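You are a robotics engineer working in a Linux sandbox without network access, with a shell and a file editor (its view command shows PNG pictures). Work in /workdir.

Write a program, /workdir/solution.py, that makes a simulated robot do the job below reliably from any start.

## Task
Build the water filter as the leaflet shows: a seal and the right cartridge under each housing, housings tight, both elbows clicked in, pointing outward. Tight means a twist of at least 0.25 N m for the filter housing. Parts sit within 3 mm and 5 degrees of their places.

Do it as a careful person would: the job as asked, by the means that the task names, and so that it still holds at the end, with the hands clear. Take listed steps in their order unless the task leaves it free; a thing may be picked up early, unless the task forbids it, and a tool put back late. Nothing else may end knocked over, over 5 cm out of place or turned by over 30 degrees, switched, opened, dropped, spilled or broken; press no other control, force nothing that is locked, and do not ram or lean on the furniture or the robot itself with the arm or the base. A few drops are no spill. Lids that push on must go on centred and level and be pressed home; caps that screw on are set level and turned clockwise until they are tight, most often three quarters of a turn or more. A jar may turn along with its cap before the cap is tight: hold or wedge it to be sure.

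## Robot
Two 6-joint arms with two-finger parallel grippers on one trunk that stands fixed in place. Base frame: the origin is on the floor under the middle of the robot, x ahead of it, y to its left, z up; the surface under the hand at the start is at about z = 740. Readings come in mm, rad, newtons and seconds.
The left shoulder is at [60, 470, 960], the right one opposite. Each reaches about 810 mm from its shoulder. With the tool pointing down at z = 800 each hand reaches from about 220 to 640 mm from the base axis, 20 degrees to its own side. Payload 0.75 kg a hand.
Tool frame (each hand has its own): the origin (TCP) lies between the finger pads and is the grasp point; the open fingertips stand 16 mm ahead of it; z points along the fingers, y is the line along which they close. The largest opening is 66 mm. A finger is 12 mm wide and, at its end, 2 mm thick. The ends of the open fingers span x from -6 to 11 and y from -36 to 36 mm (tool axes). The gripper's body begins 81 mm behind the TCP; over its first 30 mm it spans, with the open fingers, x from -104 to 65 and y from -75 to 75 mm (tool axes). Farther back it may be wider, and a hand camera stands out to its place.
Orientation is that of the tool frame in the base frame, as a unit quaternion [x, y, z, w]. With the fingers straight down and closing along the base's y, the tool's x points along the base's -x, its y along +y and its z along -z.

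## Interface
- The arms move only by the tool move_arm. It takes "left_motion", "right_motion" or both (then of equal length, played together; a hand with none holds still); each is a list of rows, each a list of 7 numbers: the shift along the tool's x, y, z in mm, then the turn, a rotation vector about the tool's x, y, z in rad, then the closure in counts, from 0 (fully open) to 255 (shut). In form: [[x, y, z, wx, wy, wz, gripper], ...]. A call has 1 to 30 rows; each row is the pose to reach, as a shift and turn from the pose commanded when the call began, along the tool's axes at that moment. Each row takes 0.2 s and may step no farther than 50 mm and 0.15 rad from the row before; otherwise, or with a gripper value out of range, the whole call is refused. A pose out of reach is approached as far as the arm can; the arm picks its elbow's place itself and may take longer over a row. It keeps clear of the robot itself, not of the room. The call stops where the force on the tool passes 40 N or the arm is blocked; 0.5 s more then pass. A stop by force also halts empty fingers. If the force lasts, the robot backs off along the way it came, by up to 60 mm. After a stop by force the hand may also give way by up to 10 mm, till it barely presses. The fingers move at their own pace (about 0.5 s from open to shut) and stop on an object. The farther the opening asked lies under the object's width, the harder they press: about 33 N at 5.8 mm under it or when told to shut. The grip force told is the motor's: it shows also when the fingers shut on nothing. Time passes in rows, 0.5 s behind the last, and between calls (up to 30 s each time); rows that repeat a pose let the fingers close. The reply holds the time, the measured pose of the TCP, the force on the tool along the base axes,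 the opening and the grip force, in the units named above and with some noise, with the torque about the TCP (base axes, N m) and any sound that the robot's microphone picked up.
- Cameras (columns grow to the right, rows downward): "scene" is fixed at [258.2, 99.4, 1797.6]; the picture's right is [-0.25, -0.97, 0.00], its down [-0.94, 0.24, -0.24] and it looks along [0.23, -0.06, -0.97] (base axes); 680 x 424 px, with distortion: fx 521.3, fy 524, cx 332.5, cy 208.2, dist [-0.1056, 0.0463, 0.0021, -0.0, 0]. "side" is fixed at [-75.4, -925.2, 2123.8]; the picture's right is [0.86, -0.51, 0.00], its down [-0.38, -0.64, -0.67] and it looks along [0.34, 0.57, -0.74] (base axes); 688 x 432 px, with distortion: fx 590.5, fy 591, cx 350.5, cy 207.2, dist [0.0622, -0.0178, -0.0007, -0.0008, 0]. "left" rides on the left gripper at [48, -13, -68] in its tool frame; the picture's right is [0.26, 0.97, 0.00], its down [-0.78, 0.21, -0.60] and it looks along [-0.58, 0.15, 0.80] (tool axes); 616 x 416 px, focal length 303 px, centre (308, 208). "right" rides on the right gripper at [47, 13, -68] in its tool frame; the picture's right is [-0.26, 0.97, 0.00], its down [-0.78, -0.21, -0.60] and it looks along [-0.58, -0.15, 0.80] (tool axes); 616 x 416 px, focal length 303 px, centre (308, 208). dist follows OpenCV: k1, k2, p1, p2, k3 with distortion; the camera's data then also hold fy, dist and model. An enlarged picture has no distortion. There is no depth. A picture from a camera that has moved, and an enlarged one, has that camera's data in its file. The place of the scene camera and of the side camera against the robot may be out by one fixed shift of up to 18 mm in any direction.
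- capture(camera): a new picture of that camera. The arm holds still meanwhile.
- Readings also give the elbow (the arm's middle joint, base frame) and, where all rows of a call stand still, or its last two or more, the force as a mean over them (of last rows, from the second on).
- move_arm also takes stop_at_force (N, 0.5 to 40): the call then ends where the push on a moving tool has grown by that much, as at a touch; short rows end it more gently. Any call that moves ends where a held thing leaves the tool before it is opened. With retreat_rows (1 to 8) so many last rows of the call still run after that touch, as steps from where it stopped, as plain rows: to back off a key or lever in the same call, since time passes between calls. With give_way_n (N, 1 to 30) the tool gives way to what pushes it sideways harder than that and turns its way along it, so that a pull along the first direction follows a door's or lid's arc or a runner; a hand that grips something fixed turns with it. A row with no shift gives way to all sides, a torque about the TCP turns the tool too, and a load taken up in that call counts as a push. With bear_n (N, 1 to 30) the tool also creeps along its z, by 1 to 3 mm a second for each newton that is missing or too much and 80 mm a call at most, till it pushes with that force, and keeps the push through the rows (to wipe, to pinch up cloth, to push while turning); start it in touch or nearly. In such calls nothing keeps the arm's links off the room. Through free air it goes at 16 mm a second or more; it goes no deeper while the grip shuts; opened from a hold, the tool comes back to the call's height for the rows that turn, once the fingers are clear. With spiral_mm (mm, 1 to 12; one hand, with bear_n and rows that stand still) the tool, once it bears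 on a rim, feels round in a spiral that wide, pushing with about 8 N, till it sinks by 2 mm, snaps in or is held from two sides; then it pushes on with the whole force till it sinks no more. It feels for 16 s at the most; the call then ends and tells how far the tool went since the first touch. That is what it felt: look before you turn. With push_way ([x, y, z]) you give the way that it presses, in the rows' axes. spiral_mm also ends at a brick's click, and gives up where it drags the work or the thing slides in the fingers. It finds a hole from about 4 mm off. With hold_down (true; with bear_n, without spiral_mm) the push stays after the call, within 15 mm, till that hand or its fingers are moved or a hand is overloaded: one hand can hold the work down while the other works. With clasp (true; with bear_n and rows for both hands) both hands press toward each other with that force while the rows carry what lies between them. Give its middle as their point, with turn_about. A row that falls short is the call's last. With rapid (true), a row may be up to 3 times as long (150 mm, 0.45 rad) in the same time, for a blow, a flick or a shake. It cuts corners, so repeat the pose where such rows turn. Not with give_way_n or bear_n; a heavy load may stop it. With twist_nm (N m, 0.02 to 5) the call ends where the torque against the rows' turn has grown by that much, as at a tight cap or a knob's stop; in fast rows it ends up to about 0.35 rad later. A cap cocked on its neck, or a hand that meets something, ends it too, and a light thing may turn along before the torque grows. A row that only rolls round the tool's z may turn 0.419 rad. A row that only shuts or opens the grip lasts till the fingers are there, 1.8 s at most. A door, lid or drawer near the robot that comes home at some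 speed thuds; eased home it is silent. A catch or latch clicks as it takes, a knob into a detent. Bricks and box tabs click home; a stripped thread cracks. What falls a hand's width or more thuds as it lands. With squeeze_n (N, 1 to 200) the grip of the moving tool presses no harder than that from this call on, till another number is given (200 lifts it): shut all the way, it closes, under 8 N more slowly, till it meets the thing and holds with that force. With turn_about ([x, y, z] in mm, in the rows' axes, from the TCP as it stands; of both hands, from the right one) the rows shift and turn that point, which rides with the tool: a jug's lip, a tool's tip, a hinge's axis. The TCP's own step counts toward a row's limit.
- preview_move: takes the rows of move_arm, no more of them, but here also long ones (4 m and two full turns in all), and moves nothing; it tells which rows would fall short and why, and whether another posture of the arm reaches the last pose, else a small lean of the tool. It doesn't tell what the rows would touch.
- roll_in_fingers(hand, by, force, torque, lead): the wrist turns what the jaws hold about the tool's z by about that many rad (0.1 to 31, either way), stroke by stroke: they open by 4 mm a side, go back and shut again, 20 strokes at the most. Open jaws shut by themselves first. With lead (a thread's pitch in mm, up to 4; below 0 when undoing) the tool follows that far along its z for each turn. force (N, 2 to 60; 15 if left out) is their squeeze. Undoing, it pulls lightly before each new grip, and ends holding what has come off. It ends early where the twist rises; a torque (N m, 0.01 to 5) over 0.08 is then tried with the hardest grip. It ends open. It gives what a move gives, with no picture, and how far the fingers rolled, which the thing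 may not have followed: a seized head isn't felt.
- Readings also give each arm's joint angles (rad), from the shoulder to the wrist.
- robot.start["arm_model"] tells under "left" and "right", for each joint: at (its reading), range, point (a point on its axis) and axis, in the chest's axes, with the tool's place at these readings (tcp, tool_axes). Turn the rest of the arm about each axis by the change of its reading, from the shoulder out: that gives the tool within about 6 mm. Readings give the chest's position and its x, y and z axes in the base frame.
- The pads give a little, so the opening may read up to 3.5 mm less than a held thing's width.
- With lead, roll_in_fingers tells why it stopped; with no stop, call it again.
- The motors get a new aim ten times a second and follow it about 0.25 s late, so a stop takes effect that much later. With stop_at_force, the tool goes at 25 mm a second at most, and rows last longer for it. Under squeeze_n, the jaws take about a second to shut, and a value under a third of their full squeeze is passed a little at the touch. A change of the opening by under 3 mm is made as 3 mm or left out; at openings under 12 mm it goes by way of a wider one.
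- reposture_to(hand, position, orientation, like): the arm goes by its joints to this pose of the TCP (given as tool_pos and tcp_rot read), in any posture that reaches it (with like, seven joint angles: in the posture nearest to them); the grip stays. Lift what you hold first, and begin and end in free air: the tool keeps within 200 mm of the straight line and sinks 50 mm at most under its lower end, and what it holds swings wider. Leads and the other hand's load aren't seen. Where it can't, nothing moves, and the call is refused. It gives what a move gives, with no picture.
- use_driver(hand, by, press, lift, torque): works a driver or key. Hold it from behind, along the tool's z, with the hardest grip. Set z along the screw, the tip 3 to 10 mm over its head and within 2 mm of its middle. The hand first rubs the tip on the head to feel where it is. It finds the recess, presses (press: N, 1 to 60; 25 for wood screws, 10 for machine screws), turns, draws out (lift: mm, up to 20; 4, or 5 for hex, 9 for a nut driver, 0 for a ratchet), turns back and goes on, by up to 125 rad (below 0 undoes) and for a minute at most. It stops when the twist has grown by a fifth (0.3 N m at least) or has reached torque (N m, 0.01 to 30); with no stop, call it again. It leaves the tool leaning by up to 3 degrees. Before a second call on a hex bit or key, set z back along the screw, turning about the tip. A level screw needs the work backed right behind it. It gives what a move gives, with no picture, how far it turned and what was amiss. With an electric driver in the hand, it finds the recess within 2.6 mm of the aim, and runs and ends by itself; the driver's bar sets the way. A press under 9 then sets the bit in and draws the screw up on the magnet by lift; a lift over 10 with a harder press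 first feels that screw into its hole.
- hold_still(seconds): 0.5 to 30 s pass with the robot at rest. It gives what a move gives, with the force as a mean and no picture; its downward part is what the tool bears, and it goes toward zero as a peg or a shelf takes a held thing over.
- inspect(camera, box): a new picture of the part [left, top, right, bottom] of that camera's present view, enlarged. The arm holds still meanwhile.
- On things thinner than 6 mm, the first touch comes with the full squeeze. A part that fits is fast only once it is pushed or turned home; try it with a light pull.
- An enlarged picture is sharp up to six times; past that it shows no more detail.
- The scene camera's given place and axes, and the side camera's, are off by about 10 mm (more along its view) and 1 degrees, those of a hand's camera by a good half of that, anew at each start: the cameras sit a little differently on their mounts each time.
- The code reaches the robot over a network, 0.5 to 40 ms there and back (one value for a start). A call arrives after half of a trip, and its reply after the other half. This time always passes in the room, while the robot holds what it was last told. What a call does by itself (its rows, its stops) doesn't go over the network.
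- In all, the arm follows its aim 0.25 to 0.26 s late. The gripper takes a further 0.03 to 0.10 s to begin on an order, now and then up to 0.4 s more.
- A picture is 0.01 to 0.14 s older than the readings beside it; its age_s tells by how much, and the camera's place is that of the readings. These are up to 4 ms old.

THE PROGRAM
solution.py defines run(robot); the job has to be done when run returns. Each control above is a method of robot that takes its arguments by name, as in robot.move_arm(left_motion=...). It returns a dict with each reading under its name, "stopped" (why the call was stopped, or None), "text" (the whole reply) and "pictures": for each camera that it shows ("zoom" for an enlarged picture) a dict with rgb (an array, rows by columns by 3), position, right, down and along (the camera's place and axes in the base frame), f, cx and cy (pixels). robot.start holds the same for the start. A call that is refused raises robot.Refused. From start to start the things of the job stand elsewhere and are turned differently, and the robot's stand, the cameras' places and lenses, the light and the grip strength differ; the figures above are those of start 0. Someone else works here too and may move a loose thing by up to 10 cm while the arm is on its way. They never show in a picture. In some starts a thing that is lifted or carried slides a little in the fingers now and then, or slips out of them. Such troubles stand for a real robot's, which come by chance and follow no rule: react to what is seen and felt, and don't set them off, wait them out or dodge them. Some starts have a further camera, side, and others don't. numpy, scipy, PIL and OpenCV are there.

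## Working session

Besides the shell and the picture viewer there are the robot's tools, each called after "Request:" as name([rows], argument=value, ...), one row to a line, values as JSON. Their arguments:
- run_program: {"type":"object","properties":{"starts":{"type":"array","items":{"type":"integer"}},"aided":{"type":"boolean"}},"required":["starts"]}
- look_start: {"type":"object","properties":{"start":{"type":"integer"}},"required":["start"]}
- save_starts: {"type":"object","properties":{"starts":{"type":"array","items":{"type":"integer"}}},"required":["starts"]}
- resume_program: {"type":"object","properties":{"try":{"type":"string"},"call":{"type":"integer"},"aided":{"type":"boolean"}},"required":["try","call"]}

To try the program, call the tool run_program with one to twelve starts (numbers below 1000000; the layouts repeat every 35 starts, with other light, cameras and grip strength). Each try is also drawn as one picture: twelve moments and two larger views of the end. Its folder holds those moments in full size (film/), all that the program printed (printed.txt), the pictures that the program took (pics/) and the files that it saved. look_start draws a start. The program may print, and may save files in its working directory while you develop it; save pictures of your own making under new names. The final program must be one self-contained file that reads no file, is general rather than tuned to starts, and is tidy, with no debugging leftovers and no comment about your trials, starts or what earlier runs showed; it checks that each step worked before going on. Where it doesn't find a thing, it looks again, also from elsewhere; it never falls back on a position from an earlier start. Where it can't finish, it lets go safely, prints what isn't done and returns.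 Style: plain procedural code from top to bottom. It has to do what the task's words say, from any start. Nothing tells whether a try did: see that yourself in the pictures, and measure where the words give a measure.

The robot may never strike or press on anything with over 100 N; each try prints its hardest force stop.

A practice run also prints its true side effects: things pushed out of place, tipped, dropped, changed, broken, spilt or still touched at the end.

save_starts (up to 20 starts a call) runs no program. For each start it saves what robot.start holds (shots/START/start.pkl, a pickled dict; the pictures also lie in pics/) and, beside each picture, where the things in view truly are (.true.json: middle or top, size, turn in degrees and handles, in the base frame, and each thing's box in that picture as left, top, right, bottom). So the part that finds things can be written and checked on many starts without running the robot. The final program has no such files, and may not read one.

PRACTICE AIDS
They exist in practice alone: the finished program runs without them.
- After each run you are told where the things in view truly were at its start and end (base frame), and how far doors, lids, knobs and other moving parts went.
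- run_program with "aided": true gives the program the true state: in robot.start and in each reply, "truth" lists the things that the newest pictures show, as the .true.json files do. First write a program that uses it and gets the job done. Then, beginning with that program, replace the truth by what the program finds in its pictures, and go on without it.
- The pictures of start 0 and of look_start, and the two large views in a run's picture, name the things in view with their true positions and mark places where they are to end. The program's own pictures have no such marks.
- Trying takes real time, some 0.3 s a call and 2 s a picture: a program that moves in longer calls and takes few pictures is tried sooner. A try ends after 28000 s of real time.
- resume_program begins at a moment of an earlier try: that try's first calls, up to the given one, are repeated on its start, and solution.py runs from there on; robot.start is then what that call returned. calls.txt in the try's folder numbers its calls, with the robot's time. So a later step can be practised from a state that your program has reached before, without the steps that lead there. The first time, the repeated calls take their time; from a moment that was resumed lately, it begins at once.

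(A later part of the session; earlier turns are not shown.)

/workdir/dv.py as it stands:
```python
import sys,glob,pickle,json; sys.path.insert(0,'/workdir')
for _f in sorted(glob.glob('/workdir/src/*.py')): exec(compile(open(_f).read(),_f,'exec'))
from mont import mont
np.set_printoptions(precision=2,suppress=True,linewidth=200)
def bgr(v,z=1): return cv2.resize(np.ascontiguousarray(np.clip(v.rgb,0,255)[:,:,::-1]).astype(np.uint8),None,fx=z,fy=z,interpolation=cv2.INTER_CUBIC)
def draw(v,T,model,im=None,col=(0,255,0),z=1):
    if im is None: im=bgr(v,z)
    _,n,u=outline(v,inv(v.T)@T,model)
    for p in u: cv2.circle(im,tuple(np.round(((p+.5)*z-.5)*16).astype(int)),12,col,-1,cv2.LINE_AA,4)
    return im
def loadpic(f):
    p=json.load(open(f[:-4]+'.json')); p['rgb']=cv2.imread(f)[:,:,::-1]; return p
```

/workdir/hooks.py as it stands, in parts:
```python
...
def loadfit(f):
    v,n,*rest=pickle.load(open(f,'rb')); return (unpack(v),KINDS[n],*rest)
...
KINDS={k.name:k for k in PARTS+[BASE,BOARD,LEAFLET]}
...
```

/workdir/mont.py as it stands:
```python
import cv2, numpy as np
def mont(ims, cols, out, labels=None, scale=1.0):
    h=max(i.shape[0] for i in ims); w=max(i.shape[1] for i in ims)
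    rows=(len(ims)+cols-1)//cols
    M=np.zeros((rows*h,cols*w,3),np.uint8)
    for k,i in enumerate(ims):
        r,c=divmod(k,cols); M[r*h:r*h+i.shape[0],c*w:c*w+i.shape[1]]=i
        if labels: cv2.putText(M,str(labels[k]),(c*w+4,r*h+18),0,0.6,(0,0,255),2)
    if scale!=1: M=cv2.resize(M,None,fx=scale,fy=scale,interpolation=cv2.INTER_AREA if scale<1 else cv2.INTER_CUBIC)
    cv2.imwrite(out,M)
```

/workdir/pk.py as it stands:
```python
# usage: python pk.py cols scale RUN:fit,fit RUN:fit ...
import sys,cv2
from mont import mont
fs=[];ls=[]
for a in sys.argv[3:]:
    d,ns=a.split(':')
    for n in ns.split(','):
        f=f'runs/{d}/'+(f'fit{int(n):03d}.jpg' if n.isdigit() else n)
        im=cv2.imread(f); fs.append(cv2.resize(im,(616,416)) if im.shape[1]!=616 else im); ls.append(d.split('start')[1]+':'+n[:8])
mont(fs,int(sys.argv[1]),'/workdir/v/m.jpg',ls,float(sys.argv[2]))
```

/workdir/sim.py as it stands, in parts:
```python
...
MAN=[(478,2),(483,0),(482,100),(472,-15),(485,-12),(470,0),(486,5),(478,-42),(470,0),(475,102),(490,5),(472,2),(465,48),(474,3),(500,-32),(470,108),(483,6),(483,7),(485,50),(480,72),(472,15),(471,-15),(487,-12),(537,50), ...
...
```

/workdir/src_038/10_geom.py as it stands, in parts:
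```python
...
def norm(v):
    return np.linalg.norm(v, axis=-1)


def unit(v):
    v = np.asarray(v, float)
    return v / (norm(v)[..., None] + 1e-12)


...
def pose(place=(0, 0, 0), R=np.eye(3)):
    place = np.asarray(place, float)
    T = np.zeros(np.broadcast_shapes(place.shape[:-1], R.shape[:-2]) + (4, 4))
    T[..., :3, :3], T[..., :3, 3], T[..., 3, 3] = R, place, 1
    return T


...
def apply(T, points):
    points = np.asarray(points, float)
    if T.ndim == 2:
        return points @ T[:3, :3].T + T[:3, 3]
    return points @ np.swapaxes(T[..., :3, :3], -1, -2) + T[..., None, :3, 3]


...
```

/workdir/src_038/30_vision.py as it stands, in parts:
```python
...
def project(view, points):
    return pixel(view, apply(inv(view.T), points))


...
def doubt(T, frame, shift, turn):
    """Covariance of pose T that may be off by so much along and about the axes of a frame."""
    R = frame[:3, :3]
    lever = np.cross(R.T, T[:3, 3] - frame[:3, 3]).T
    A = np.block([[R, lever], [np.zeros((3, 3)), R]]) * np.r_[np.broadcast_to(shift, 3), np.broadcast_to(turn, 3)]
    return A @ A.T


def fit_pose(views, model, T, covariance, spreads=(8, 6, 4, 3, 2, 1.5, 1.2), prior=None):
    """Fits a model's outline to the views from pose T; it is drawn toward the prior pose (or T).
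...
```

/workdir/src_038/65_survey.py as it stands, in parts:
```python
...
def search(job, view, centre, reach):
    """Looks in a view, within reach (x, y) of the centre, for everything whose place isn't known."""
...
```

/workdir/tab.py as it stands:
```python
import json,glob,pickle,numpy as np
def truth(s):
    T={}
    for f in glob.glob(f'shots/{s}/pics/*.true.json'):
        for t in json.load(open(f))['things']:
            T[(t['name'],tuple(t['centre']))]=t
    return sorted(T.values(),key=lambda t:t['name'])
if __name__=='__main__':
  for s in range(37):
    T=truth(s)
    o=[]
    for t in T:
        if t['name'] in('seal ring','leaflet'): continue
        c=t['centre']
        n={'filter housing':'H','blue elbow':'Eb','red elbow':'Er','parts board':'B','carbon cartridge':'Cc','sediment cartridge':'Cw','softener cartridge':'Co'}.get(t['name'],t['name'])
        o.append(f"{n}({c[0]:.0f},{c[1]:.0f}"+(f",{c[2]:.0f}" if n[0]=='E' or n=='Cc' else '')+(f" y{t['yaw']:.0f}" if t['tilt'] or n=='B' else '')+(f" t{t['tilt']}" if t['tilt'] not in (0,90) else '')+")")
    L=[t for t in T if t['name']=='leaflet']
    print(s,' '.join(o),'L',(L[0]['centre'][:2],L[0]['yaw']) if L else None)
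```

Request:
run_program(starts=[3,5,6,7,8,10,11,12,13,14,16,28], aided=true)

```text
start 3: the program ran to its end; ended at 1551 s after 874 calls; force stops 0; side effects: none; picture: runs/038_start3/film.png
truly, at the start (base frame, mm): seal ring middle [609.0, -282.0, 760.0], turned -92.0 degrees; sediment cartridge middle [380.0, 394.0, 791.0], turned -121.0 degrees; seal ring middle [606.0, -372.0, 760.0], turned -92.0 degrees; carbon cartridge middle [347.0, 276.0, 791.0], turned -91.0 degrees; seal ring middle [671.0, -329.0, 760.0], turned -92.0 degrees; softener cartridge middle [468.0, 316.0, 791.0], turned 1.0 degrees; filter housing middle [581.0, 166.0, 769.0], turned -96.0 degrees; filter housing middle [612.0, 311.0, 811.0], turned -89.0 degrees; filter housing middle [505.0, 404.0, 811.0], turned -65.0 degrees; red elbow middle [333.0, -325.0, 749.0], turned 14.0 degrees; blue elbow middle [401.0, -455.0, 749.0], turned -10.0 degrees; parts board middle [639.0, -360.0, 750.0], turned -92.0 degrees
truly, at the end (base frame, mm): seal ring middle [480.0, 85.0, 782.0], turned -5.0 degrees; sediment cartridge middle [479.0, 84.0, 843.0], turned 175.0 degrees; seal ring middle [481.0, -85.0, 782.0], turned -57.0 degrees; carbon cartridge middle [480.0, -1.0, 843.0], turned -151.0 degrees; seal ring middle [480.0, 0.0, 782.0], turned -56.0 degrees; softener cartridge middle [480.0, -86.0, 843.0], turned -98.0 degrees; filter housing middle [480.0, -85.0, 855.0], turned 157.0 degrees; filter housing middle [480.0, 0.0, 855.0], turned -137.0 degrees; filter housing middle [480.0, 85.0, 855.0], turned -120.0 degrees; red elbow middle [480.0, 156.0, 789.0], turned -90.0 degrees; blue elbow middle [480.0, -156.0, 789.0], turned -91.0 degrees
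The filter is built.

start 5: the program ran to its end; ended at 1512 s after 847 calls; force stops 0; side effects: none; picture: runs/038_start5/film.png
truly, at the start (base frame, mm): seal ring middle [545.0, -254.0, 760.0], turned -78.0 degrees; sediment cartridge middle [330.0, 320.0, 791.0], turned 68.0 degrees; seal ring middle [564.0, -342.0, 760.0], turned -78.0 degrees; carbon cartridge middle [561.0, 303.0, 791.0], turned 125.0 degrees; seal ring middle [616.0, -284.0, 760.0], turned -78.0 degrees; softener cartridge middle [398.0, 297.0, 791.0], turned -103.0 degrees; filter housing middle [610.0, 147.0, 769.0], turned -61.0 degrees; filter housing middle [663.0, 295.0, 811.0], turned -77.0 degrees; filter housing middle [521.0, 414.0, 811.0], turned -67.0 degrees; red elbow middle [529.0, -468.0, 749.0], turned -92.0 degrees; blue elbow middle [628.0, -490.0, 749.0], turned 15.0 degrees
truly, at the end (base frame, mm): sediment cartridge middle [481.0, 84.0, 843.0], turned 96.0 degrees; seal ring middle [480.0, -85.0, 782.0], turned -25.0 degrees; carbon cartridge middle [481.0, -1.0, 843.0], turned 92.0 degrees; seal ring middle [480.0, -1.0, 782.0], turned -65.0 degrees; softener cartridge middle [480.0, -85.0, 843.0], turned 117.0 degrees; filter housing middle [480.0, -85.0, 855.0], turned 156.0 degrees; filter housing middle [480.0, 0.0, 855.0], turned -112.0 degrees; filter housing middle [480.0, 85.0, 855.0], turned -100.0 degrees; red elbow middle [480.0, 156.0, 789.0], turned -89.0 degrees; blue elbow middle [480.0, -156.0, 789.0], turned -89.0 degrees
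The filter is built.

start 6: the program ran to its end; ended at 1340 s after 761 calls; force stops 0; side effects: none; picture: runs/038_start6/film.png
truly, at the start (base frame, mm): seal ring middle [541.0, -270.0, 760.0], turned -88.0 degrees; sediment cartridge middle [523.0, 384.0, 791.0], turned -27.0 degrees; seal ring middle [544.0, -360.0, 760.0], turned -88.0 degrees; carbon cartridge middle [501.0, 268.0, 791.0], turned 171.0 degrees; seal ring middle [605.0, -313.0, 760.0], turned -88.0 degrees; softener cartridge middle [446.0, 336.0, 791.0], turned -139.0 degrees; filter housing middle [677.0, 181.0, 811.0], turned -57.0 degrees; filter housing middle [577.0, 220.0, 811.0], turned -99.0 degrees; filter housing middle [677.0, 397.0, 811.0], turned -97.0 degrees; red elbow middle [314.0, -362.0, 749.0], turned 97.0 degrees; blue elbow middle [410.0, -432.0, 749.0], turned 149.0 degrees; parts board middle [576.0, -346.0, 750.0], turned -88.0 degrees
truly, at the end (base frame, mm): seal ring middle [480.0, 85.0, 782.0], turned -16.0 degrees; sediment cartridge middle [481.0, 84.0, 843.0], turned -60.0 degrees; seal ring middle [480.0, -85.0, 782.0], turned -40.0 degrees; carbon cartridge middle [480.0, -2.0, 843.0], turned 127.0 degrees; seal ring middle [480.0, 0.0, 782.0], turned -35.0 degrees; softener cartridge middle [481.0, -86.0, 843.0], turned 123.0 degrees; filter housing middle [480.0, 0.0, 855.0], turned -79.0 degrees; filter housing middle [480.0, -85.0, 855.0], turned -72.0 degrees; filter housing middle [480.0, 85.0, 855.0], turned -141.0 degrees; red elbow middle [480.0, 156.0, 789.0], turned -90.0 degrees; blue elbow middle [480.0, -156.0, 789.0], turned -90.0 degrees
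The filter is built.

start 7: the program ran to its end; ended at 1408 s after 767 calls; force stops 0; side effects: none; picture: runs/038_start7/film.png
truly, at the start (base frame, mm): seal ring middle [478.0, -313.0, 760.0], turned -87.0 degrees; sediment cartridge middle [422.0, 303.0, 791.0], turned 124.0 degrees; seal ring middle [483.0, -403.0, 760.0], turned -87.0 degrees; carbon cartridge middle [598.0, 50.0, 791.0], turned 169.0 degrees; seal ring middle [543.0, -354.0, 760.0], turned -87.0 degrees; softener cartridge middle [386.0, 197.0, 791.0], turned -126.0 degrees; filter housing middle [630.0, 165.0, 769.0], turned -118.0 degrees; filter housing middle [578.0, 257.0, 811.0], turned -69.0 degrees; filter housing middle [594.0, 409.0, 769.0], turned -90.0 degrees; red elbow middle [434.0, -491.0, 749.0], turned 21.0 degrees; blue elbow middle [422.0, -567.0, 749.0], turned 7.0 degrees; parts board middle [515.0, -388.0, 750.0], turned -87.0 degrees
truly, at the end (base frame, mm): seal ring middle [480.0, 35.0, 782.0], turned 180.0 degrees; sediment cartridge middle [480.0, 35.0, 843.0], turned 70.0 degrees; seal ring middle [480.0, -134.0, 782.0], turned -34.0 degrees; carbon cartridge middle [479.0, -50.0, 843.0], turned 160.0 degrees; seal ring middle [480.0, -50.0, 782.0], turned -33.0 degrees; softener cartridge middle [481.0, -136.0, 843.0], turned 119.0 degrees; filter housing middle [480.0, -135.0, 855.0], turned 96.0 degrees; filter housing middle [480.0, -50.0, 855.0], turned -107.0 degrees; filter housing middle [480.0, 35.0, 855.0], turned 73.0 degrees; red elbow middle [480.0, 106.0, 789.0], turned -92.0 degrees; blue elbow middle [480.0, -206.0, 789.0], turned -88.0 degrees
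The filter is built.

start 8: the program ran to its end; ended at 1558 s after 890 calls; force stops 0; side effects: none; picture: runs/038_start8/film.png
truly, at the start (base frame, mm): seal ring middle [485.0, -302.0, 760.0], turned -103.0 degrees; sediment cartridge middle [424.0, 391.0, 791.0], turned -88.0 degrees; seal ring middle [465.0, -390.0, 760.0], turned -103.0 degrees; carbon cartridge middle [365.0, 268.0, 791.0], turned -137.0 degrees; seal ring middle [537.0, -360.0, 760.0], turned -103.0 degrees; softener cartridge middle [518.0, 284.0, 791.0], turned -94.0 degrees; filter housing middle [602.0, 158.0, 769.0], turned 132.0 degrees; filter housing middle [658.0, 280.0, 811.0], turned -85.0 degrees; filter housing middle [633.0, 400.0, 769.0], turned 3.0 degrees; red elbow middle [395.0, -444.0, 749.0], turned -150.0 degrees; blue elbow middle [696.0, -312.0, 749.0], turned 19.0 degrees; parts board middle [500.0, -384.0, 750.0], turned -103.0 degrees
truly, at the end (base frame, mm): seal ring middle [480.0, 85.0, 782.0], turned -7.0 degrees; sediment cartridge middle [481.0, 84.0, 843.0], turned -116.0 degrees; seal ring middle [480.0, -85.0, 782.0], turned -30.0 degrees; carbon cartridge middle [480.0, -1.0, 843.0], turned -109.0 degrees; seal ring middle [480.0, 0.0, 782.0], turned -36.0 degrees; softener cartridge middle [480.0, -86.0, 843.0], turned -81.0 degrees; filter housing middle [480.0, -85.0, 855.0], turned -178.0 degrees; filter housing middle [480.0, 0.0, 855.0], turned -119.0 degrees; filter housing middle [480.0, 85.0, 855.0], turned -177.0 degrees; red elbow middle [480.0, 156.0, 789.0], turned -91.0 degrees; blue elbow middle [480.0, -156.0, 789.0], turned -89.0 degrees
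The filter is built.

start 10: the program ran to its end; ended at 1657 s after 983 calls; force stops 0; side effects: none; picture: runs/038_start10/film.png
truly, at the start (base frame, mm): seal ring middle [509.0, -244.0, 760.0], turned -88.0 degrees; sediment cartridge middle [324.0, 392.0, 791.0], turned 31.0 degrees; seal ring middle [512.0, -334.0, 760.0], turned -88.0 degrees; carbon cartridge middle [497.0, 230.0, 791.0], turned -116.0 degrees; seal ring middle [573.0, -287.0, 760.0], turned -88.0 degrees; softener cartridge middle [398.0, 349.0, 791.0], turned -100.0 degrees; filter housing middle [584.0, 119.0, 769.0], turned -27.0 degrees; filter housing middle [655.0, 309.0, 811.0], turned -128.0 degrees; filter housing middle [647.0, 432.0, 769.0], turned 55.0 degrees; red elbow middle [474.0, -527.0, 749.0], turned 118.0 degrees; blue elbow middle [435.0, -456.0, 749.0], turned -8.0 degrees; parts board middle [545.0, -320.0, 750.0], turned -88.0 degrees
truly, at the end (base frame, mm): seal ring middle [480.0, 85.0, 782.0], turned -7.0 degrees; sediment cartridge middle [480.0, 85.0, 843.0], turned 61.0 degrees; seal ring middle [480.0, -85.0, 782.0], turned -86.0 degrees; carbon cartridge middle [479.0, 0.0, 843.0], turned -119.0 degrees; seal ring middle [480.0, 0.0, 782.0], turned -37.0 degrees; softener cartridge middle [481.0, -86.0, 843.0], turned -51.0 degrees; filter housing middle [480.0, -85.0, 855.0], turned -160.0 degrees; filter housing middle [480.0, 0.0, 855.0], turned -168.0 degrees; filter housing middle [480.0, 85.0, 855.0], turned 80.0 degrees; red elbow middle [480.0, 156.0, 789.0], turned -89.0 degrees; blue elbow middle [480.0, -156.0, 789.0], turned -91.0 degrees
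The filter is built.

start 11: the program ran to its end; ended at 1559 s after 910 calls; force stops 0; side effects: none; picture: runs/038_start11/film.png
truly, at the start (base frame, mm): seal ring middle [489.0, -246.0, 760.0], turned -99.0 degrees; sediment cartridge middle [373.0, 378.0, 791.0], turned 50.0 degrees; seal ring middle [476.0, -335.0, 760.0], turned -99.0 degrees; carbon cartridge middle [523.0, 278.0, 791.0], turned 39.0 degrees; seal ring middle [545.0, -300.0, 760.0], turned -99.0 degrees; softener cartridge middle [436.0, 234.0, 791.0], turned -46.0 degrees; filter housing middle [562.0, 134.0, 769.0], turned 140.0 degrees; filter housing middle [636.0, 270.0, 769.0], turned 115.0 degrees; filter housing middle [629.0, 434.0, 769.0], turned 6.0 degrees; red elbow middle [478.0, -509.0, 749.0], turned 19.0 degrees; blue elbow middle [722.0, -475.0, 749.0], turned 28.0 degrees; parts board middle [510.0, -327.0, 750.0], turned -99.0 degrees
truly, at the end (base frame, mm): seal ring middle [480.0, 85.0, 782.0], turned -13.0 degrees; seal ring middle [480.0, -86.0, 782.0], turned -96.0 degrees; carbon cartridge middle [479.0, -1.0, 843.0], turned 9.0 degrees; seal ring middle [480.0, -1.0, 782.0], turned -37.0 degrees; softener cartridge middle [480.0, -86.0, 843.0], turned -128.0 degrees; filter housing middle [480.0, -85.0, 855.0], turned 154.0 degrees; filter housing middle [480.0, 0.0, 855.0], turned -168.0 degrees; filter housing middle [480.0, 85.0, 855.0], turned 163.0 degrees; red elbow middle [480.0, 156.0, 789.0], turned -89.0 degrees; blue elbow middle [480.0, -156.0, 789.0], turned -90.0 degrees
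The filter is built.

start 12: the program ran to its end; ended at 1570 s after 904 calls; force stops 0; side effects: none; picture: runs/038_start12/film.png
truly, at the start (base frame, mm): seal ring middle [471.0, -247.0, 760.0], turned -117.0 degrees; sediment cartridge middle [350.0, 391.0, 791.0], turned -149.0 degrees; seal ring middle [430.0, -327.0, 760.0], turned -117.0 degrees; carbon cartridge middle [483.0, 308.0, 791.0], turned 159.0 degrees; seal ring middle [506.0, -316.0, 760.0], turned -117.0 degrees; softener cartridge middle [464.0, 381.0, 791.0], turned -122.0 degrees; filter housing middle [590.0, 179.0, 769.0], turned -60.0 degrees; filter housing middle [607.0, 309.0, 769.0], turned 32.0 degrees; filter housing middle [623.0, 432.0, 769.0], turned -41.0 degrees; red elbow middle [383.0, -430.0, 752.0], turned -154.0 degrees; blue elbow middle [675.0, -293.0, 749.0], turned 54.0 degrees; parts board middle [465.0, -330.0, 750.0], turned -117.0 degrees
truly, at the end (base frame, mm): seal ring middle [480.0, 135.0, 782.0], turned -13.0 degrees; sediment cartridge middle [480.0, 134.0, 843.0], turned -175.0 degrees; seal ring middle [480.0, -35.0, 782.0], turned -81.0 degrees; carbon cartridge middle [480.0, 48.0, 843.0], turned 145.0 degrees; seal ring middle [481.0, 50.0, 782.0], turned -25.0 degrees; softener cartridge middle [480.0, -36.0, 843.0], turned -140.0 degrees; filter housing middle [480.0, -35.0, 855.0], turned 125.0 degrees; filter housing middle [480.0, 50.0, 855.0], turned -164.0 degrees; filter housing middle [480.0, 135.0, 855.0], turned 47.0 degrees; red elbow middle [480.0, 206.0, 789.0], turned -90.0 degrees; blue elbow middle [480.0, -106.0, 789.0], turned -90.0 degrees
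The filter is built.

start 13: the program ran to its end; ended at 1463 s after 809 calls; force stops 0; side effects: none; picture: runs/038_start13/film.png
truly, at the start (base frame, mm): seal ring middle [496.0, -286.0, 760.0], turned -99.0 degrees; sediment cartridge middle [452.0, 325.0, 791.0], turned 26.0 degrees; seal ring middle [483.0, -375.0, 760.0], turned -99.0 degrees; carbon cartridge middle [355.0, 133.0, 791.0], turned -122.0 degrees; seal ring middle [552.0, -340.0, 760.0], turned -99.0 degrees; softener cartridge middle [379.0, 263.0, 791.0], turned -108.0 degrees; filter housing middle [616.0, 58.0, 769.0], turned 119.0 degrees; filter housing middle [587.0, 279.0, 769.0], turned -171.0 degrees; filter housing middle [647.0, 412.0, 769.0], turned 80.0 degrees; red elbow middle [520.0, -485.0, 753.0], turned -88.0 degrees; blue elbow middle [705.0, -421.0, 749.0], turned -71.0 degrees; parts board middle [517.0, -367.0, 750.0], turned -99.0 degrees
truly, at the end (base frame, mm): seal ring middle [479.0, 85.0, 782.0], turned -8.0 degrees; sediment cartridge middle [481.0, 84.0, 843.0], turned 9.0 degrees; seal ring middle [480.0, -85.0, 782.0], turned -29.0 degrees; carbon cartridge middle [480.0, -2.0, 843.0], turned -91.0 degrees; seal ring middle [480.0, 0.0, 782.0], turned -29.0 degrees; softener cartridge middle [481.0, -85.0, 843.0], turned 157.0 degrees; filter housing middle [480.0, -85.0, 855.0], turned 126.0 degrees; filter housing middle [480.0, 0.0, 855.0], turned 166.0 degrees; filter housing middle [480.0, 85.0, 855.0], turned -170.0 degrees; red elbow middle [480.0, 156.0, 789.0], turned -89.0 degrees; blue elbow middle [480.0, -156.0, 789.0], turned -90.0 degrees
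The filter is built.

start 14: the program ran to its end; ended at 1396 s after 787 calls; force stops 0; side effects: none; picture: runs/038_start14/film.png
truly, at the start (base frame, mm): seal ring middle [668.0, -302.0, 760.0], turned -114.0 degrees; sediment cartridge middle [426.0, 375.0, 791.0], turned -69.0 degrees; seal ring middle [632.0, -385.0, 760.0], turned -114.0 degrees; carbon cartridge middle [343.0, 57.0, 791.0], turned -112.0 degrees; seal ring middle [708.0, -369.0, 760.0], turned -114.0 degrees; softener cartridge middle [441.0, 292.0, 791.0], turned 60.0 degrees; filter housing middle [577.0, 95.0, 769.0], turned 161.0 degrees; filter housing middle [566.0, 248.0, 769.0], turned -127.0 degrees; filter housing middle [572.0, 353.0, 769.0], turned -115.0 degrees; red elbow middle [419.0, -490.0, 749.0], turned -58.0 degrees; blue elbow middle [694.0, -503.0, 754.0], turned 162.0 degrees
truly, at the end (base frame, mm): seal ring middle [480.0, 35.0, 782.0], turned -61.0 degrees; sediment cartridge middle [479.0, 35.0, 843.0], turned -64.0 degrees; seal ring middle [480.0, -50.0, 782.0], turned -46.0 degrees; carbon cartridge middle [480.0, -49.0, 843.0], turned -142.0 degrees; seal ring middle [480.0, -135.0, 782.0], turned -98.0 degrees; softener cartridge middle [480.0, -137.0, 843.0], turned -68.0 degrees; filter housing middle [480.0, -135.0, 855.0], turned -16.0 degrees; filter housing middle [480.0, -50.0, 855.0], turned 173.0 degrees; filter housing middle [480.0, 35.0, 855.0], turned 74.0 degrees; red elbow middle [480.0, 106.0, 789.0], turned -90.0 degrees; blue elbow middle [694.0, -503.0, 754.0], turned 162.0 degrees
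Not done: blue elbow at the outlet

start 16: the program ran to its end; ended at 1447 s after 825 calls; force stops 0; side effects: none; picture: runs/038_start16/film.png
truly, at the start (base frame, mm): seal ring middle [588.0, -243.0, 760.0], turned -71.0 degrees; sediment cartridge middle [430.0, 373.0, 791.0], turned -42.0 degrees; seal ring middle [617.0, -328.0, 760.0], turned -71.0 degrees; carbon cartridge middle [462.0, 244.0, 791.0], turned -29.0 degrees; seal ring middle [662.0, -265.0, 760.0], turned -71.0 degrees; softener cartridge middle [343.0, 228.0, 791.0], turned 34.0 degrees; filter housing middle [585.0, 123.0, 769.0], turned -39.0 degrees; filter housing middle [600.0, 300.0, 811.0], turned -94.0 degrees; filter housing middle [552.0, 407.0, 811.0], turned -96.0 degrees; red elbow middle [373.0, -289.0, 749.0], turned -89.0 degrees; blue elbow middle [549.0, -493.0, 749.0], turned 144.0 degrees; parts board middle [644.0, -305.0, 750.0], turned -71.0 degrees
truly, at the end (base frame, mm): seal ring middle [480.0, 85.0, 782.0], turned -60.0 degrees; sediment cartridge middle [481.0, 84.0, 843.0], turned -76.0 degrees; seal ring middle [480.0, -85.0, 782.0], turned -27.0 degrees; carbon cartridge middle [480.0, -1.0, 843.0], turned -13.0 degrees; seal ring middle [480.0, -1.0, 782.0], turned -34.0 degrees; softener cartridge middle [481.0, -86.0, 843.0], turned -50.0 degrees; filter housing middle [480.0, -85.0, 855.0], turned 162.0 degrees; filter housing middle [480.0, 0.0, 855.0], turned -141.0 degrees; filter housing middle [480.0, 85.0, 855.0], turned -151.0 degrees; red elbow middle [480.0, 156.0, 789.0], turned -91.0 degrees; blue elbow middle [480.0, -156.0, 789.0], turned -90.0 degrees
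The filter is built.

start 28: the program ran to its end; ended at 1388 s after 810 calls; force stops 0; side effects: none; picture: runs/038_start28/film.png
truly, at the start (base frame, mm): seal ring middle [487.0, -206.0, 760.0], turned -104.0 degrees; sediment cartridge middle [513.0, 339.0, 791.0], turned -173.0 degrees; seal ring middle [465.0, -294.0, 760.0], turned -104.0 degrees; carbon cartridge middle [588.0, 258.0, 791.0], turned -71.0 degrees; seal ring middle [537.0, -265.0, 760.0], turned -104.0 degrees; softener cartridge middle [442.0, 338.0, 791.0], turned -108.0 degrees; filter housing middle [679.0, 194.0, 769.0], turned -69.0 degrees; filter housing middle [616.0, 338.0, 811.0], turned -85.0 degrees; filter housing middle [692.0, 453.0, 769.0], turned -121.0 degrees; red elbow middle [568.0, -461.0, 749.0], turned 9.0 degrees; blue elbow middle [774.0, -402.0, 749.0], turned -77.0 degrees; parts board middle [501.0, -289.0, 750.0], turned -104.0 degrees
truly, at the end (base frame, mm): seal ring middle [530.0, 135.0, 782.0], turned -23.0 degrees; sediment cartridge middle [529.0, 134.0, 843.0], turned 173.0 degrees; seal ring middle [530.0, -34.0, 782.0], turned -26.0 degrees; carbon cartridge middle [531.0, 49.0, 843.0], turned -105.0 degrees; seal ring middle [530.0, 49.0, 782.0], turned -7.0 degrees; softener cartridge middle [530.0, -36.0, 843.0], turned 160.0 degrees; filter housing middle [530.0, -35.0, 855.0], turned -178.0 degrees; filter housing middle [530.0, 50.0, 855.0], turned -101.0 degrees; filter housing middle [530.0, 135.0, 855.0], turned 79.0 degrees; red elbow middle [530.0, 206.0, 789.0], turned -91.0 degrees; blue elbow middle [774.0, -402.0, 749.0], turned -77.0 degrees
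Not done: blue elbow at the outlet
```

```bash
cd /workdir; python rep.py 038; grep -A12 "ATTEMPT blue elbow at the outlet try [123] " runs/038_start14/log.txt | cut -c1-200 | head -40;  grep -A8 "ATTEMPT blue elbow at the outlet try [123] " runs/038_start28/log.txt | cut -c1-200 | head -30
```

```text
038_start3 |seal-inl@43 |seal-mid@72 |seal-out@101 |soft-out@130 |carb-mid@168 LOWER191 |sedi-inl@215 |hous-out@253 via |hous-out2@281 n0.90 |hous-mid@374 n0.82 |hous-inl@479 n0.57 n0.55 |redE-inl@583 via |redE-inl2@613 fit43:0.00 fit44:0.10 study619! PICK619 |redE-inl3@624 |blueE-out@733 LOWER765 |END c874 t1551 real 2102 waited 1786 cpu 96
038_start5 |seal-inl@43 |seal-mid@73 |seal-out@102 |soft-out@131 |carb-mid@168 |sedi-inl@203 |hous-out@239 via |hous-out2@267 n0.75 |hous-mid@362 n0.79 |hous-inl@461 n0.79 |redE-inl@552 via |redE-inl2@581 |blueE-out@710 via |blueE-out2@739 |END c847 t1511 real 1988 waited 1662 cpu 84
038_start6 |seal-inl@38 LOWER57 |seal-mid@78 |seal-out@107 |soft-out@137 |carb-mid@177 |sedi-inl@216 |hous-out@254 n0.87 |hous-mid@343 n0.81 |hous-inl@445 n0.80 |redE-inl@537 via |redE-inl2@566 |blueE-out@671 |END c761 t1340 real 1821 waited 1503 cpu 79
038_start7 |seal-inl@39 |seal-mid@68 |seal-out@97 |soft-out@126 |carb-mid@163 |sedi-inl@203 |hous-out@239 LOWER257 LOWER266 n0.87 |hous-mid@348 n0.81 |hous-inl@440 n0.86 |redE-inl@535 study539 via |redE-inl2@568 |blueE-out@661 |END c767 t1408 real 1925 waited 1590 cpu 94
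038_start8 |seal-inl@40 |seal-mid@69 |seal-out@98 |soft-out@127 |carb-mid@163 |sedi-inl@203 fit18:0.54 |hous-out@241 fit22:0.00 fit23:0.33 study247! PICK247 |hous-out2@252 n0.71 |hous-mid@352 n0.71 |hous-inl@450 via fit34:0.28 study456 PICK456 |hous-inl2@461 via fit36:0.36 study467 PICK467 |hous-inl3@472 via |hous-inl4@501 n0.98 |redE-inl@591 study595 via |redE-inl2@624 |blueE-out@750 via |blueE-out2@781 |END c890 t1558 real 2108 waited 1737 cpu 110
038_start10 |seal-inl@44 |seal-mid@74 |seal-out@103 |soft-out@132 |carb-mid@167 |sedi-inl@204 |hous-out@241 via fit22:0.45 study247 PICK247 |hous-out2@252 via |hous-out3@280 n0.95 |hous-mid@374 LOWER395 LOWER402 LOWER410 LOWER418 n0.86 |hous-inl@522 via fit40:0.48 study528 PICK528 |hous-inl2@533 via fit42:0.49 study539 PICK539 |hous-inl3@544 via |hous-inl4@574 LOWER612 n0.72 |redE-inl@701 via |redE-inl2@731 LOWER761 LOWER782 |blueE-out@881 |END c983 t1657 real 2221 waited 1852 cpu 108
038_start11 |seal-inl@42 |seal-mid@71 |seal-out@100 study134 FASTEN134 |seal-out2@139 |soft-out@173 |carb-mid@211 |sedi-inl@248 |hous-out@287 LOWER319 n0.89 |hous-mid@401 n0.80 |hous-inl@504 via |hous-inl2@533 n0.86 |redE-inl@625 via |redE-inl2@654 LOWER680 |blueE-out@772 via |blueE-out2@800 |END c910 t1559 real 2126 waited 1772 cpu 96
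038_start12 |seal-inl@42 |seal-mid@72 LOWER91 |seal-out@112 |soft-out@141 |carb-mid@182 |sedi-inl@219 |hous-out@257 via |hous-out2@286 n0.73 |hous-mid@381 via fit30:0.52 |hous-mid2@409 n0.77 |hous-inl@504 n0.95 |redE-inl@599 study603 via |redE-inl2@635 |blueE-out@756 via |blueE-out2@791 |END c904 t1570 real 2100 waited 1752 cpu 102
038_start13 |seal-inl@44 |seal-mid@73 |seal-out@102 |soft-out@131 |carb-mid@170 |sedi-inl@212 |hous-out@247 n0.77 GONE board [ 515. -384. 739.] |hous-mid@342 n0.98 |hous-inl@444 n1.03 |redE-inl@540 study544 via |redE-inl2@573 LOWER608 |blueE-out@699 |END c809 t1463 real 1972 waited 1656 cpu 87
038_start14 |seal-inl@44 |seal-mid@73 |seal-out@102 |soft-out@131 |carb-mid@171 |sedi-inl@212 |hous-out@247 via fit22:0.51 |hous-out2@276 n0.85 |hous-mid@376 n0.78 |hous-inl@494 LOWER518 n0.73 |redE-inl@602 via |redE-inl2@636 |blueE-out@734 study738 NOPLAN |blueE-out2@743 NOPLAN |blueE-out3@747 NOPLAN |blueE-out4@751 NOPLAN |blueE-out5@755 NOPLAN |blueE-out6@759 NOPLAN |blueE-out7@763 NOPLAN |blueE-out8@767 NOPLAN |blueE-out9@771 NOPLAN |blueE-out10@775 NOPLAN |blueE-out11@779 NOPLAN |blueE-out12@783 NOPLAN |END c787 t1355 real 1951 waited 1549 cpu 141
038_start16 |seal-inl@42 |seal-mid@76 |seal-out@105 |soft-out@136 |carb-mid@173 |sedi-inl@214 |hous-out@255 via |hous-out2@288 n0.79 |hous-mid@383 n0.80 |hous-inl@481 n0.68 n0.81 |redE-inl@584 via |redE-inl2@612 |blueE-out@718 |END c825 t1447 real 1990 waited 1655 cpu 86
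038_start28 |seal-inl@42 via |seal-inl2@70 |seal-mid@99 LOWER117 |seal-out@138 |soft-out@167 |carb-mid@207 fit17:0.53 |sedi-inl@243 |hous-out@282 via |hous-out2@310 n0.88 |hous-mid@407 n0.87 |hous-inl@511 n0.79 |redE-inl@602 via |redE-inl2@631 |blueE-out@759 PICK761 |blueE-out2@766 NOPLAN |blueE-out3@770 NOPLAN |blueE-out4@774 NOPLAN |blueE-out5@778 NOPLAN |blueE-out6@782 NOPLAN |blueE-out7@786 NOPLAN |blueE-out8@790 NOPLAN |blueE-out9@794 NOPLAN |blueE-out10@798 NOPLAN |blueE-out11@802 NOPLAN |blueE-out12@806 NOPLAN |END c810 t1357 real 1920 waited 1574 cpu 109
ATTEMPT blue elbow at the outlet try 1 c734 t1332 real 1818 waited 1470
  look_out c735 right True [-50.  20. 199.]
  board moved [-1.9 -6.4 -0.  -0.   0.  -0.2]
  look_out c737 right True [-127.  -88.  136.]
  fit51 c738 anyhow share 0.86 n 225 at [ 693.9 -502.4  749.8] par 42 lean 90.9 hd 162.1 | true-est [4.8 4.  1.6] tilt 90 yaw 162.0
 study c738 blue elbow True [ 694. -502.  749.]
 plan c738 blue elbow [ 694. -502.  750.] lean 91 None
ATTEMPT blue elbow at the outlet try 2 c743 t1355 real 1849 waited 1491
 plan c743 blue elbow [ 694. -502.  750.] lean 91 None
ATTEMPT blue elbow at the outlet try 3 c747 t1355 real 1858 waited 1497
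 plan c747 blue elbow [ 694. -502.  750.] lean 91 None
ATTEMPT blue elbow at the outlet try 4 c751 t1355 real 1867 waited 1502
 plan c751 blue elbow [ 694. -502.  750.] lean 91 None
ATTEMPT blue elbow at the outlet try 5 c755 t1355 real 1876 waited 1507
 plan c755 blue elbow [ 694. -502.  750.] lean 91 None
ATTEMPT blue elbow at the outlet try 6 c759 t1355 real 1887 waited 1513
 plan c759 blue elbow [ 694. -502.  750.] lean 91 None
ATTEMPT blue elbow at the outlet try 7 c763 t1355 real 1897 waited 1518
 plan c763 blue elbow [ 694. -502.  750.] lean 91 None
ATTEMPT blue elbow at the outlet try 8 c767 t1355 real 1906 waited 1524
 plan c767 blue elbow [ 694. -502.  750.] lean 91 None
ATTEMPT blue elbow at the outlet try 9 c771 t1355 real 1915 waited 1529
ATTEMPT blue elbow at the outlet try 1 c759 t1345 real 1820 waited 1511
 plan c759 blue elbow [ 772. -390.  748.] lean 88 right tilt 40 w 34 roll True cost 17.6 to [533. -92. 788.] final True
  fit54 c761 look_at share 0.77 n 101 moved [14.4  1.4  0.5] [ 0.6 -0.9  2.5] lean 91.0 hd -73.6 | true-est [-18.9 -11.4  -0.3] tilt 90 yaw -77.0
 pick c761 False
ATTEMPT blue elbow at the outlet try 2 c766 t1357 real 1836 waited 1523
 plan c766 blue elbow [ 786. -388.  749.] lean 91 None
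ATTEMPT blue elbow at the outlet try 3 c770 t1357 real 1843 waited 1528
 plan c770 blue elbow [ 786. -388.  749.] lean 91 None
ATTEMPT blue elbow at the outlet try 4 c774 t1357 real 1851 waited 1532
 plan c774 blue elbow [ 786. -388.  749.] lean 91 None
ATTEMPT blue elbow at the outlet try 5 c778 t1357 real 1860 waited 1537
 plan c778 blue elbow [ 786. -388.  749.] lean 91 None
ATTEMPT blue elbow at the outlet try 6 c782 t1357 real 1868 waited 1542
 plan c782 blue elbow [ 786. -388.  749.] lean 91 None
ATTEMPT blue elbow at the outlet try 7 c786 t1357 real 1875 waited 1547
```

```bash
cd /workdir && python pk.py 1 1 038_start14:51 && ls runs/038_start14/state_a7* runs/038_start28/state_a7* && python - <<'E'
from hooks import *
from tab import truth
for s in range(35):
    o=[]
    for t in truth(s):
        if 'elbow' in t['name']:
            c=np.array(t['centre']); d=norm(c[:2]-[60,-470]); o.append(f"{t['name'][0]} {c.round()} yaw {t['yaw']} d {d:.0f}")
    print(s,*o)
E
```

```text
runs/038_start14/state_a73.pkl
runs/038_start14/state_a734.pkl
runs/038_start14/state_a743.pkl
runs/038_start14/state_a747.pkl
runs/038_start14/state_a751.pkl
runs/038_start14/state_a755.pkl
runs/038_start14/state_a759.pkl
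runs/038_start14/state_a763.pkl
runs/038_start14/state_a767.pkl
runs/038_start14/state_a771.pkl
runs/038_start14/state_a775.pkl
runs/038_start14/state_a779.pkl
runs/038_start14/state_a783.pkl
runs/038_start28/state_a70.pkl
runs/038_start28/state_a759.pkl
runs/038_start28/state_a766.pkl
runs/038_start28/state_a770.pkl
runs/038_start28/state_a774.pkl
runs/038_start28/state_a778.pkl
runs/038_start28/state_a782.pkl
runs/038_start28/state_a786.pkl
runs/038_start28/state_a790.pkl
runs/038_start28/state_a794.pkl
runs/038_start28/state_a798.pkl
0 b [ 454. -206.  750.] yaw 124.0 d 474 r [ 475. -287.  749.] yaw -68.0 d 454
1 b [ 742. -331.  749.] yaw 122.0 d 696 r [ 592. -525.  749.] yaw -12.0 d 535
2 b [ 519. -392.  749.] yaw -69.0 d 466 r [ 384. -290.  749.] yaw 143.0 d 371
3 b [ 401. -455.  749.] yaw -10.0 d 341 r [ 333. -325.  749.] yaw 14.0 d 309
4 b [ 528. -472.  762.] yaw 48.0 d 468 r [ 330. -323.  749.] yaw 74.0 d 307
5 b [ 628. -490.  749.] yaw 15.0 d 568 r [ 529. -468.  749.] yaw -92.0 d 469
6 b [ 410. -432.  749.] yaw 149.0 d 352 r [ 314. -362.  749.] yaw 97.0 d 276
7 b [ 422. -567.  749.] yaw 7.0 d 375 r [ 434. -491.  749.] yaw 21.0 d 375
8 b [ 696. -312.  749.] yaw 19.0 d 655 r [ 395. -444.  749.] yaw -150.0 d 336
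9 b [ 624. -336.  751.] yaw -145.0 d 580 r [ 487. -348.  753.] yaw -142.0 d 444
10 b [ 435. -456.  749.] yaw -8.0 d 375 r [ 474. -527.  749.] yaw 118.0 d 418
11 b [ 722. -475.  749.] yaw 28.0 d 662 r [ 478. -509.  749.] yaw 19.0 d 420
12 b [ 675. -293.  749.] yaw 54.0 d 640 r [ 383. -430.  752.] yaw -154.0 d 325
13 b [ 705. -421.  749.] yaw -71.0 d 647 r [ 520. -485.  753.] yaw -88.0 d 460
14 b [ 694. -503.  754.] yaw 162.0 d 635 r [ 419. -490.  749.] yaw -58.0 d 360
15 b [ 566. -371.  752.] yaw 111.0 d 516 r [ 420. -261.  749.] yaw 10.0 d 416
16 b [ 549. -493.  749.] yaw 144.0 d 490 r [ 373. -289.  749.] yaw -89.0 d 362
17 b [ 706. -363.  749.] yaw 162.0 d 655 r [ 460. -536.  749.] yaw 29.0 d 405
18 b [ 667. -326.  749.] yaw -41.0 d 624 r [ 534. -399.  757.] yaw -175.0 d 479
19 b [ 557. -347.  753.] yaw -19.0 d 512 r [ 697. -428.  749.] yaw 133.0 d 638
20 b [ 735. -387.  749.] yaw -150.0 d 680 r [ 397. -467.  753.] yaw 150.0 d 337
21 b [ 611. -465.  751.] yaw 28.0 d 551 r [ 439. -271.  749.] yaw -179.0 d 428
22 b [ 657. -441.  749.] yaw 61.0 d 598 r [ 435. -428.  752.] yaw -139.0 d 377
23 b [ 705. -358.  755.] yaw 18.0 d 655 r [ 740. -443.  749.] yaw -162.0 d 681
24 b [ 501. -443.  749.] yaw 31.0 d 442 r [ 415. -391.  749.] yaw 59.0 d 364
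25 b [ 395. -391.  749.] yaw -75.0 d 344 r [ 398. -532.  749.] yaw 136.0 d 344
26 b [ 451. -491.  749.] yaw -118.0 d 392 r [ 344. -495.  749.] yaw -84.0 d 285
27 b [ 571. -441.  752.] yaw -87.0 d 512 r [ 393. -507.  749.] yaw 23.0 d 335
28 b [ 774. -402.  749.] yaw -77.0 d 717 r [ 568. -461.  749.] yaw 9.0 d 508
29 b [ 676. -326.  749.] yaw 85.0 d 633 r [ 468. -380.  749.] yaw -39.0 d 418
30 b [ 629. -373.  749.] yaw 159.0 d 577 r [ 488. -342.  749.] yaw 37.0 d 447
31 b [ 650. -373.  750.] yaw 93.0 d 598 r [ 439. -531.  749.] yaw -33.0 d 384
32 b [ 719. -427.  749.] yaw -100.0 d 660 r [ 584. -549.  756.] yaw -49.0 d 530
33 b [ 541. -525.  749.] yaw 81.0 d 484 r [ 725. -418.  751.] yaw 32.0 d 667
34 b [ 672. -494.  750.] yaw -31.0 d 612 r [ 450. -299.  749.] yaw -157.0 d 426
```

View /workdir/v/m.jpg

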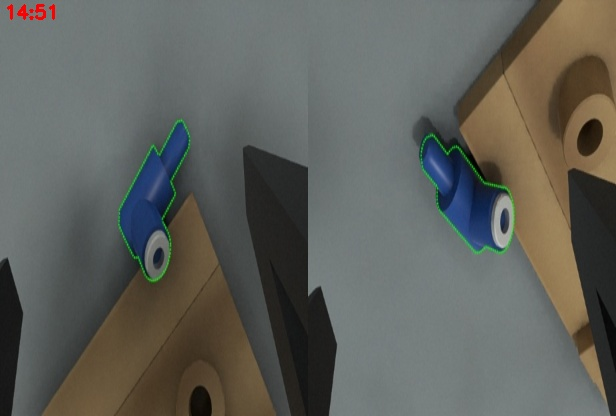

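```bash
cd /workdir && python pk.py 1 1 038_start28:54 && python - <<'E'
import re,glob
from hooks import *
from sim import MAN
for d in sorted(glob.glob('runs/03[78]_start*')):
    s=int(d.split('start')[1]); txt=open(d+'/log.txt').read()
    m=re.search(r'calibrate c\d+ right.*\] \[\s*([-\d.]+)\s+([-\d.]+)',txt); M=np.array([float(m[1]),float(m[2])])
    off=np.round((M-[480,0])/50)*50+[480,0]-M
    out=[]
    for f in sorted(glob.glob(d+'/fit*.pkl')):
        v,n,poses,moves,prior,cov,r,caller,tr=pickle.load(open(f,'rb'))
        if caller=='look_at' and tr and r.share>0.6:
            e=np.array([float(x) for x in re.search(r'\[(.*?)\]',tr)[1].split()])
            p=r.T[:3,3]; sh=np.array([60,-470*np.sign(-p[1])]) 
            dist=norm(p[:2]-sh)
            if dist>620 and abs(p[1])>250:
                u=unit(p[:2]-sh); res=e[:2]-off; mv=(apply(r.T,KINDS[n].middle)-apply(prior,KINDS[n].middle))[:2]
                out.append(f"{n[:4]} d{dist:.0f} rad {res@u:.0f} tan {np.cross(u,res):.0f} mv {mv@u:.0f}")
    print(s,off.round(),'; '.join(out[:5]))
E
```

```text
15 [-8. -0.] 
18 [4. 1.] 
19 [-3.  3.] red  d626 rad 5 tan 2 mv -3
22 [0. 4.] hous d640 rad -5 tan 2 mv -1
23 [-1. -0.] red  d683 rad -7 tan -4 mv 8; blue d648 rad -1 tan -2 mv -0
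28 [-2. -6.] hous d661 rad 2 tan -1 mv -0; hous d691 rad 5 tan -2 mv -2; blue d741 rad -17 tan -3 mv 14; blue d742 rad -18 tan -2 mv 14; blue d741 rad -17 tan -3 mv 14
32 [ 1. -3.] hous d621 rad 5 tan -0 mv -0; hous d667 rad 4 tan 0 mv 0; blue d669 rad -2 tan -2 mv -3
33 [-2.  1.] seal d631 rad 1 tan 1 mv -1; hous d647 rad -3 tan 0 mv 2; red  d672 rad 1 tan 1 mv 1
34 [-2. -5.] seal d623 rad -4 tan -1 mv -1; hous d647 rad 5 tan -1 mv 2
37 [-2.  0.] hous d639 rad -0 tan -0 mv 1
60 [ 3. -0.] 
9 [ 8. -5.] 
10 [1. 5.] hous d623 rad -5 tan 1 mv 2
11 [-0.  4.] blue d649 rad 4 tan 2 mv 1
12 [ 0. -1.] blue d634 rad -4 tan -1 mv 4
13 [1. 3.] blue d647 rad 3 tan 1 mv -2
14 [2. 4.] seal d626 rad 2 tan 1 mv -1; seal d650 rad 3 tan 1 mv -1
16 [ 4. -2.] seal d633 rad -3 tan -0 mv -1
28 [-2. -6.] hous d661 rad 2 tan -2 mv 0; hous d691 rad 5 tan -2 mv -3; blue d742 rad -17 tan -3 mv 14
3 [1. 0.] seal d627 rad -1 tan -0 mv 1
5 [-2.  3.] hous d633 rad -2 tan 1 mv 0
6 [-6. -5.] hous d622 rad 5 tan -3 mv -0
7 [-3.  1.] 
8 [1. 5.] hous d632 rad -4 tan 1 mv 1; blue d642 rad 3 tan 2 mv 1<stdin>:17: DeprecationWarning: Arrays of 2-dimensional vectors are deprecated. Use arrays of 3-dimensional vectors instead. (deprecated in NumPy 2.0)
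```

View /workdir/v/m.jpg

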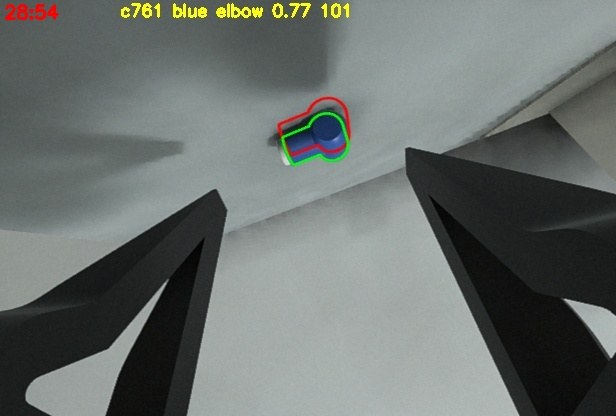

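```bash
cd /workdir && python - <<'E'
from hooks import *
for f in ['038_start28/fit054','037_start28/fit063']:
    v,kind,poses,moves,prior,cov,r,caller,tr=loadfit(f'runs/{f}.pkl')
    print(v.T[:3,3],apply(r.T,kind.middle),tr, 'ray',unit(apply(r.T,kind.middle)-v.T[:3,3]))
    fr=fit_pose([v],kind.model,r.T,doubt(r.T,r.T@pose(kind.middle),30,0.03),(3,2,2,1.5,1.2,1,1,1))
    print('free',apply(fr.T,kind.middle),fr.share,fr.count)
    u=project(v,apply(r.T,kind.middle)).astype(int)
    a=draw(v,r.T,kind.model,z=6); b=draw(v,fr.T,kind.model,z=6); c=bgr(v,6)
    cv2.imwrite('v/m.jpg',np.hstack([x[(u[1]-40)*6:(u[1]+40)*6,(u[0]-45)*6:(u[0]+40)*6] for x in (a,b,c)]))
E
```

```text
[ 631.86 -426.23  803.9 ] [ 786.18 -388.44  749.41] | true-est [-18.9 -11.4  -0.3] tilt 90 yaw -77.0 ray [ 0.92  0.22 -0.32]
free [ 779.8  -389.82  751.8 ] 0.8796992481203008 117
[ 628.78 -422.84  809.96] [ 785.43 -388.92  749.37] | true-est [-18.2 -10.9  -0.3] tilt 90 yaw -77.0 ray [ 0.91  0.2  -0.35]
free [ 780.01 -390.03  751.61] 0.920863309352518 128
```

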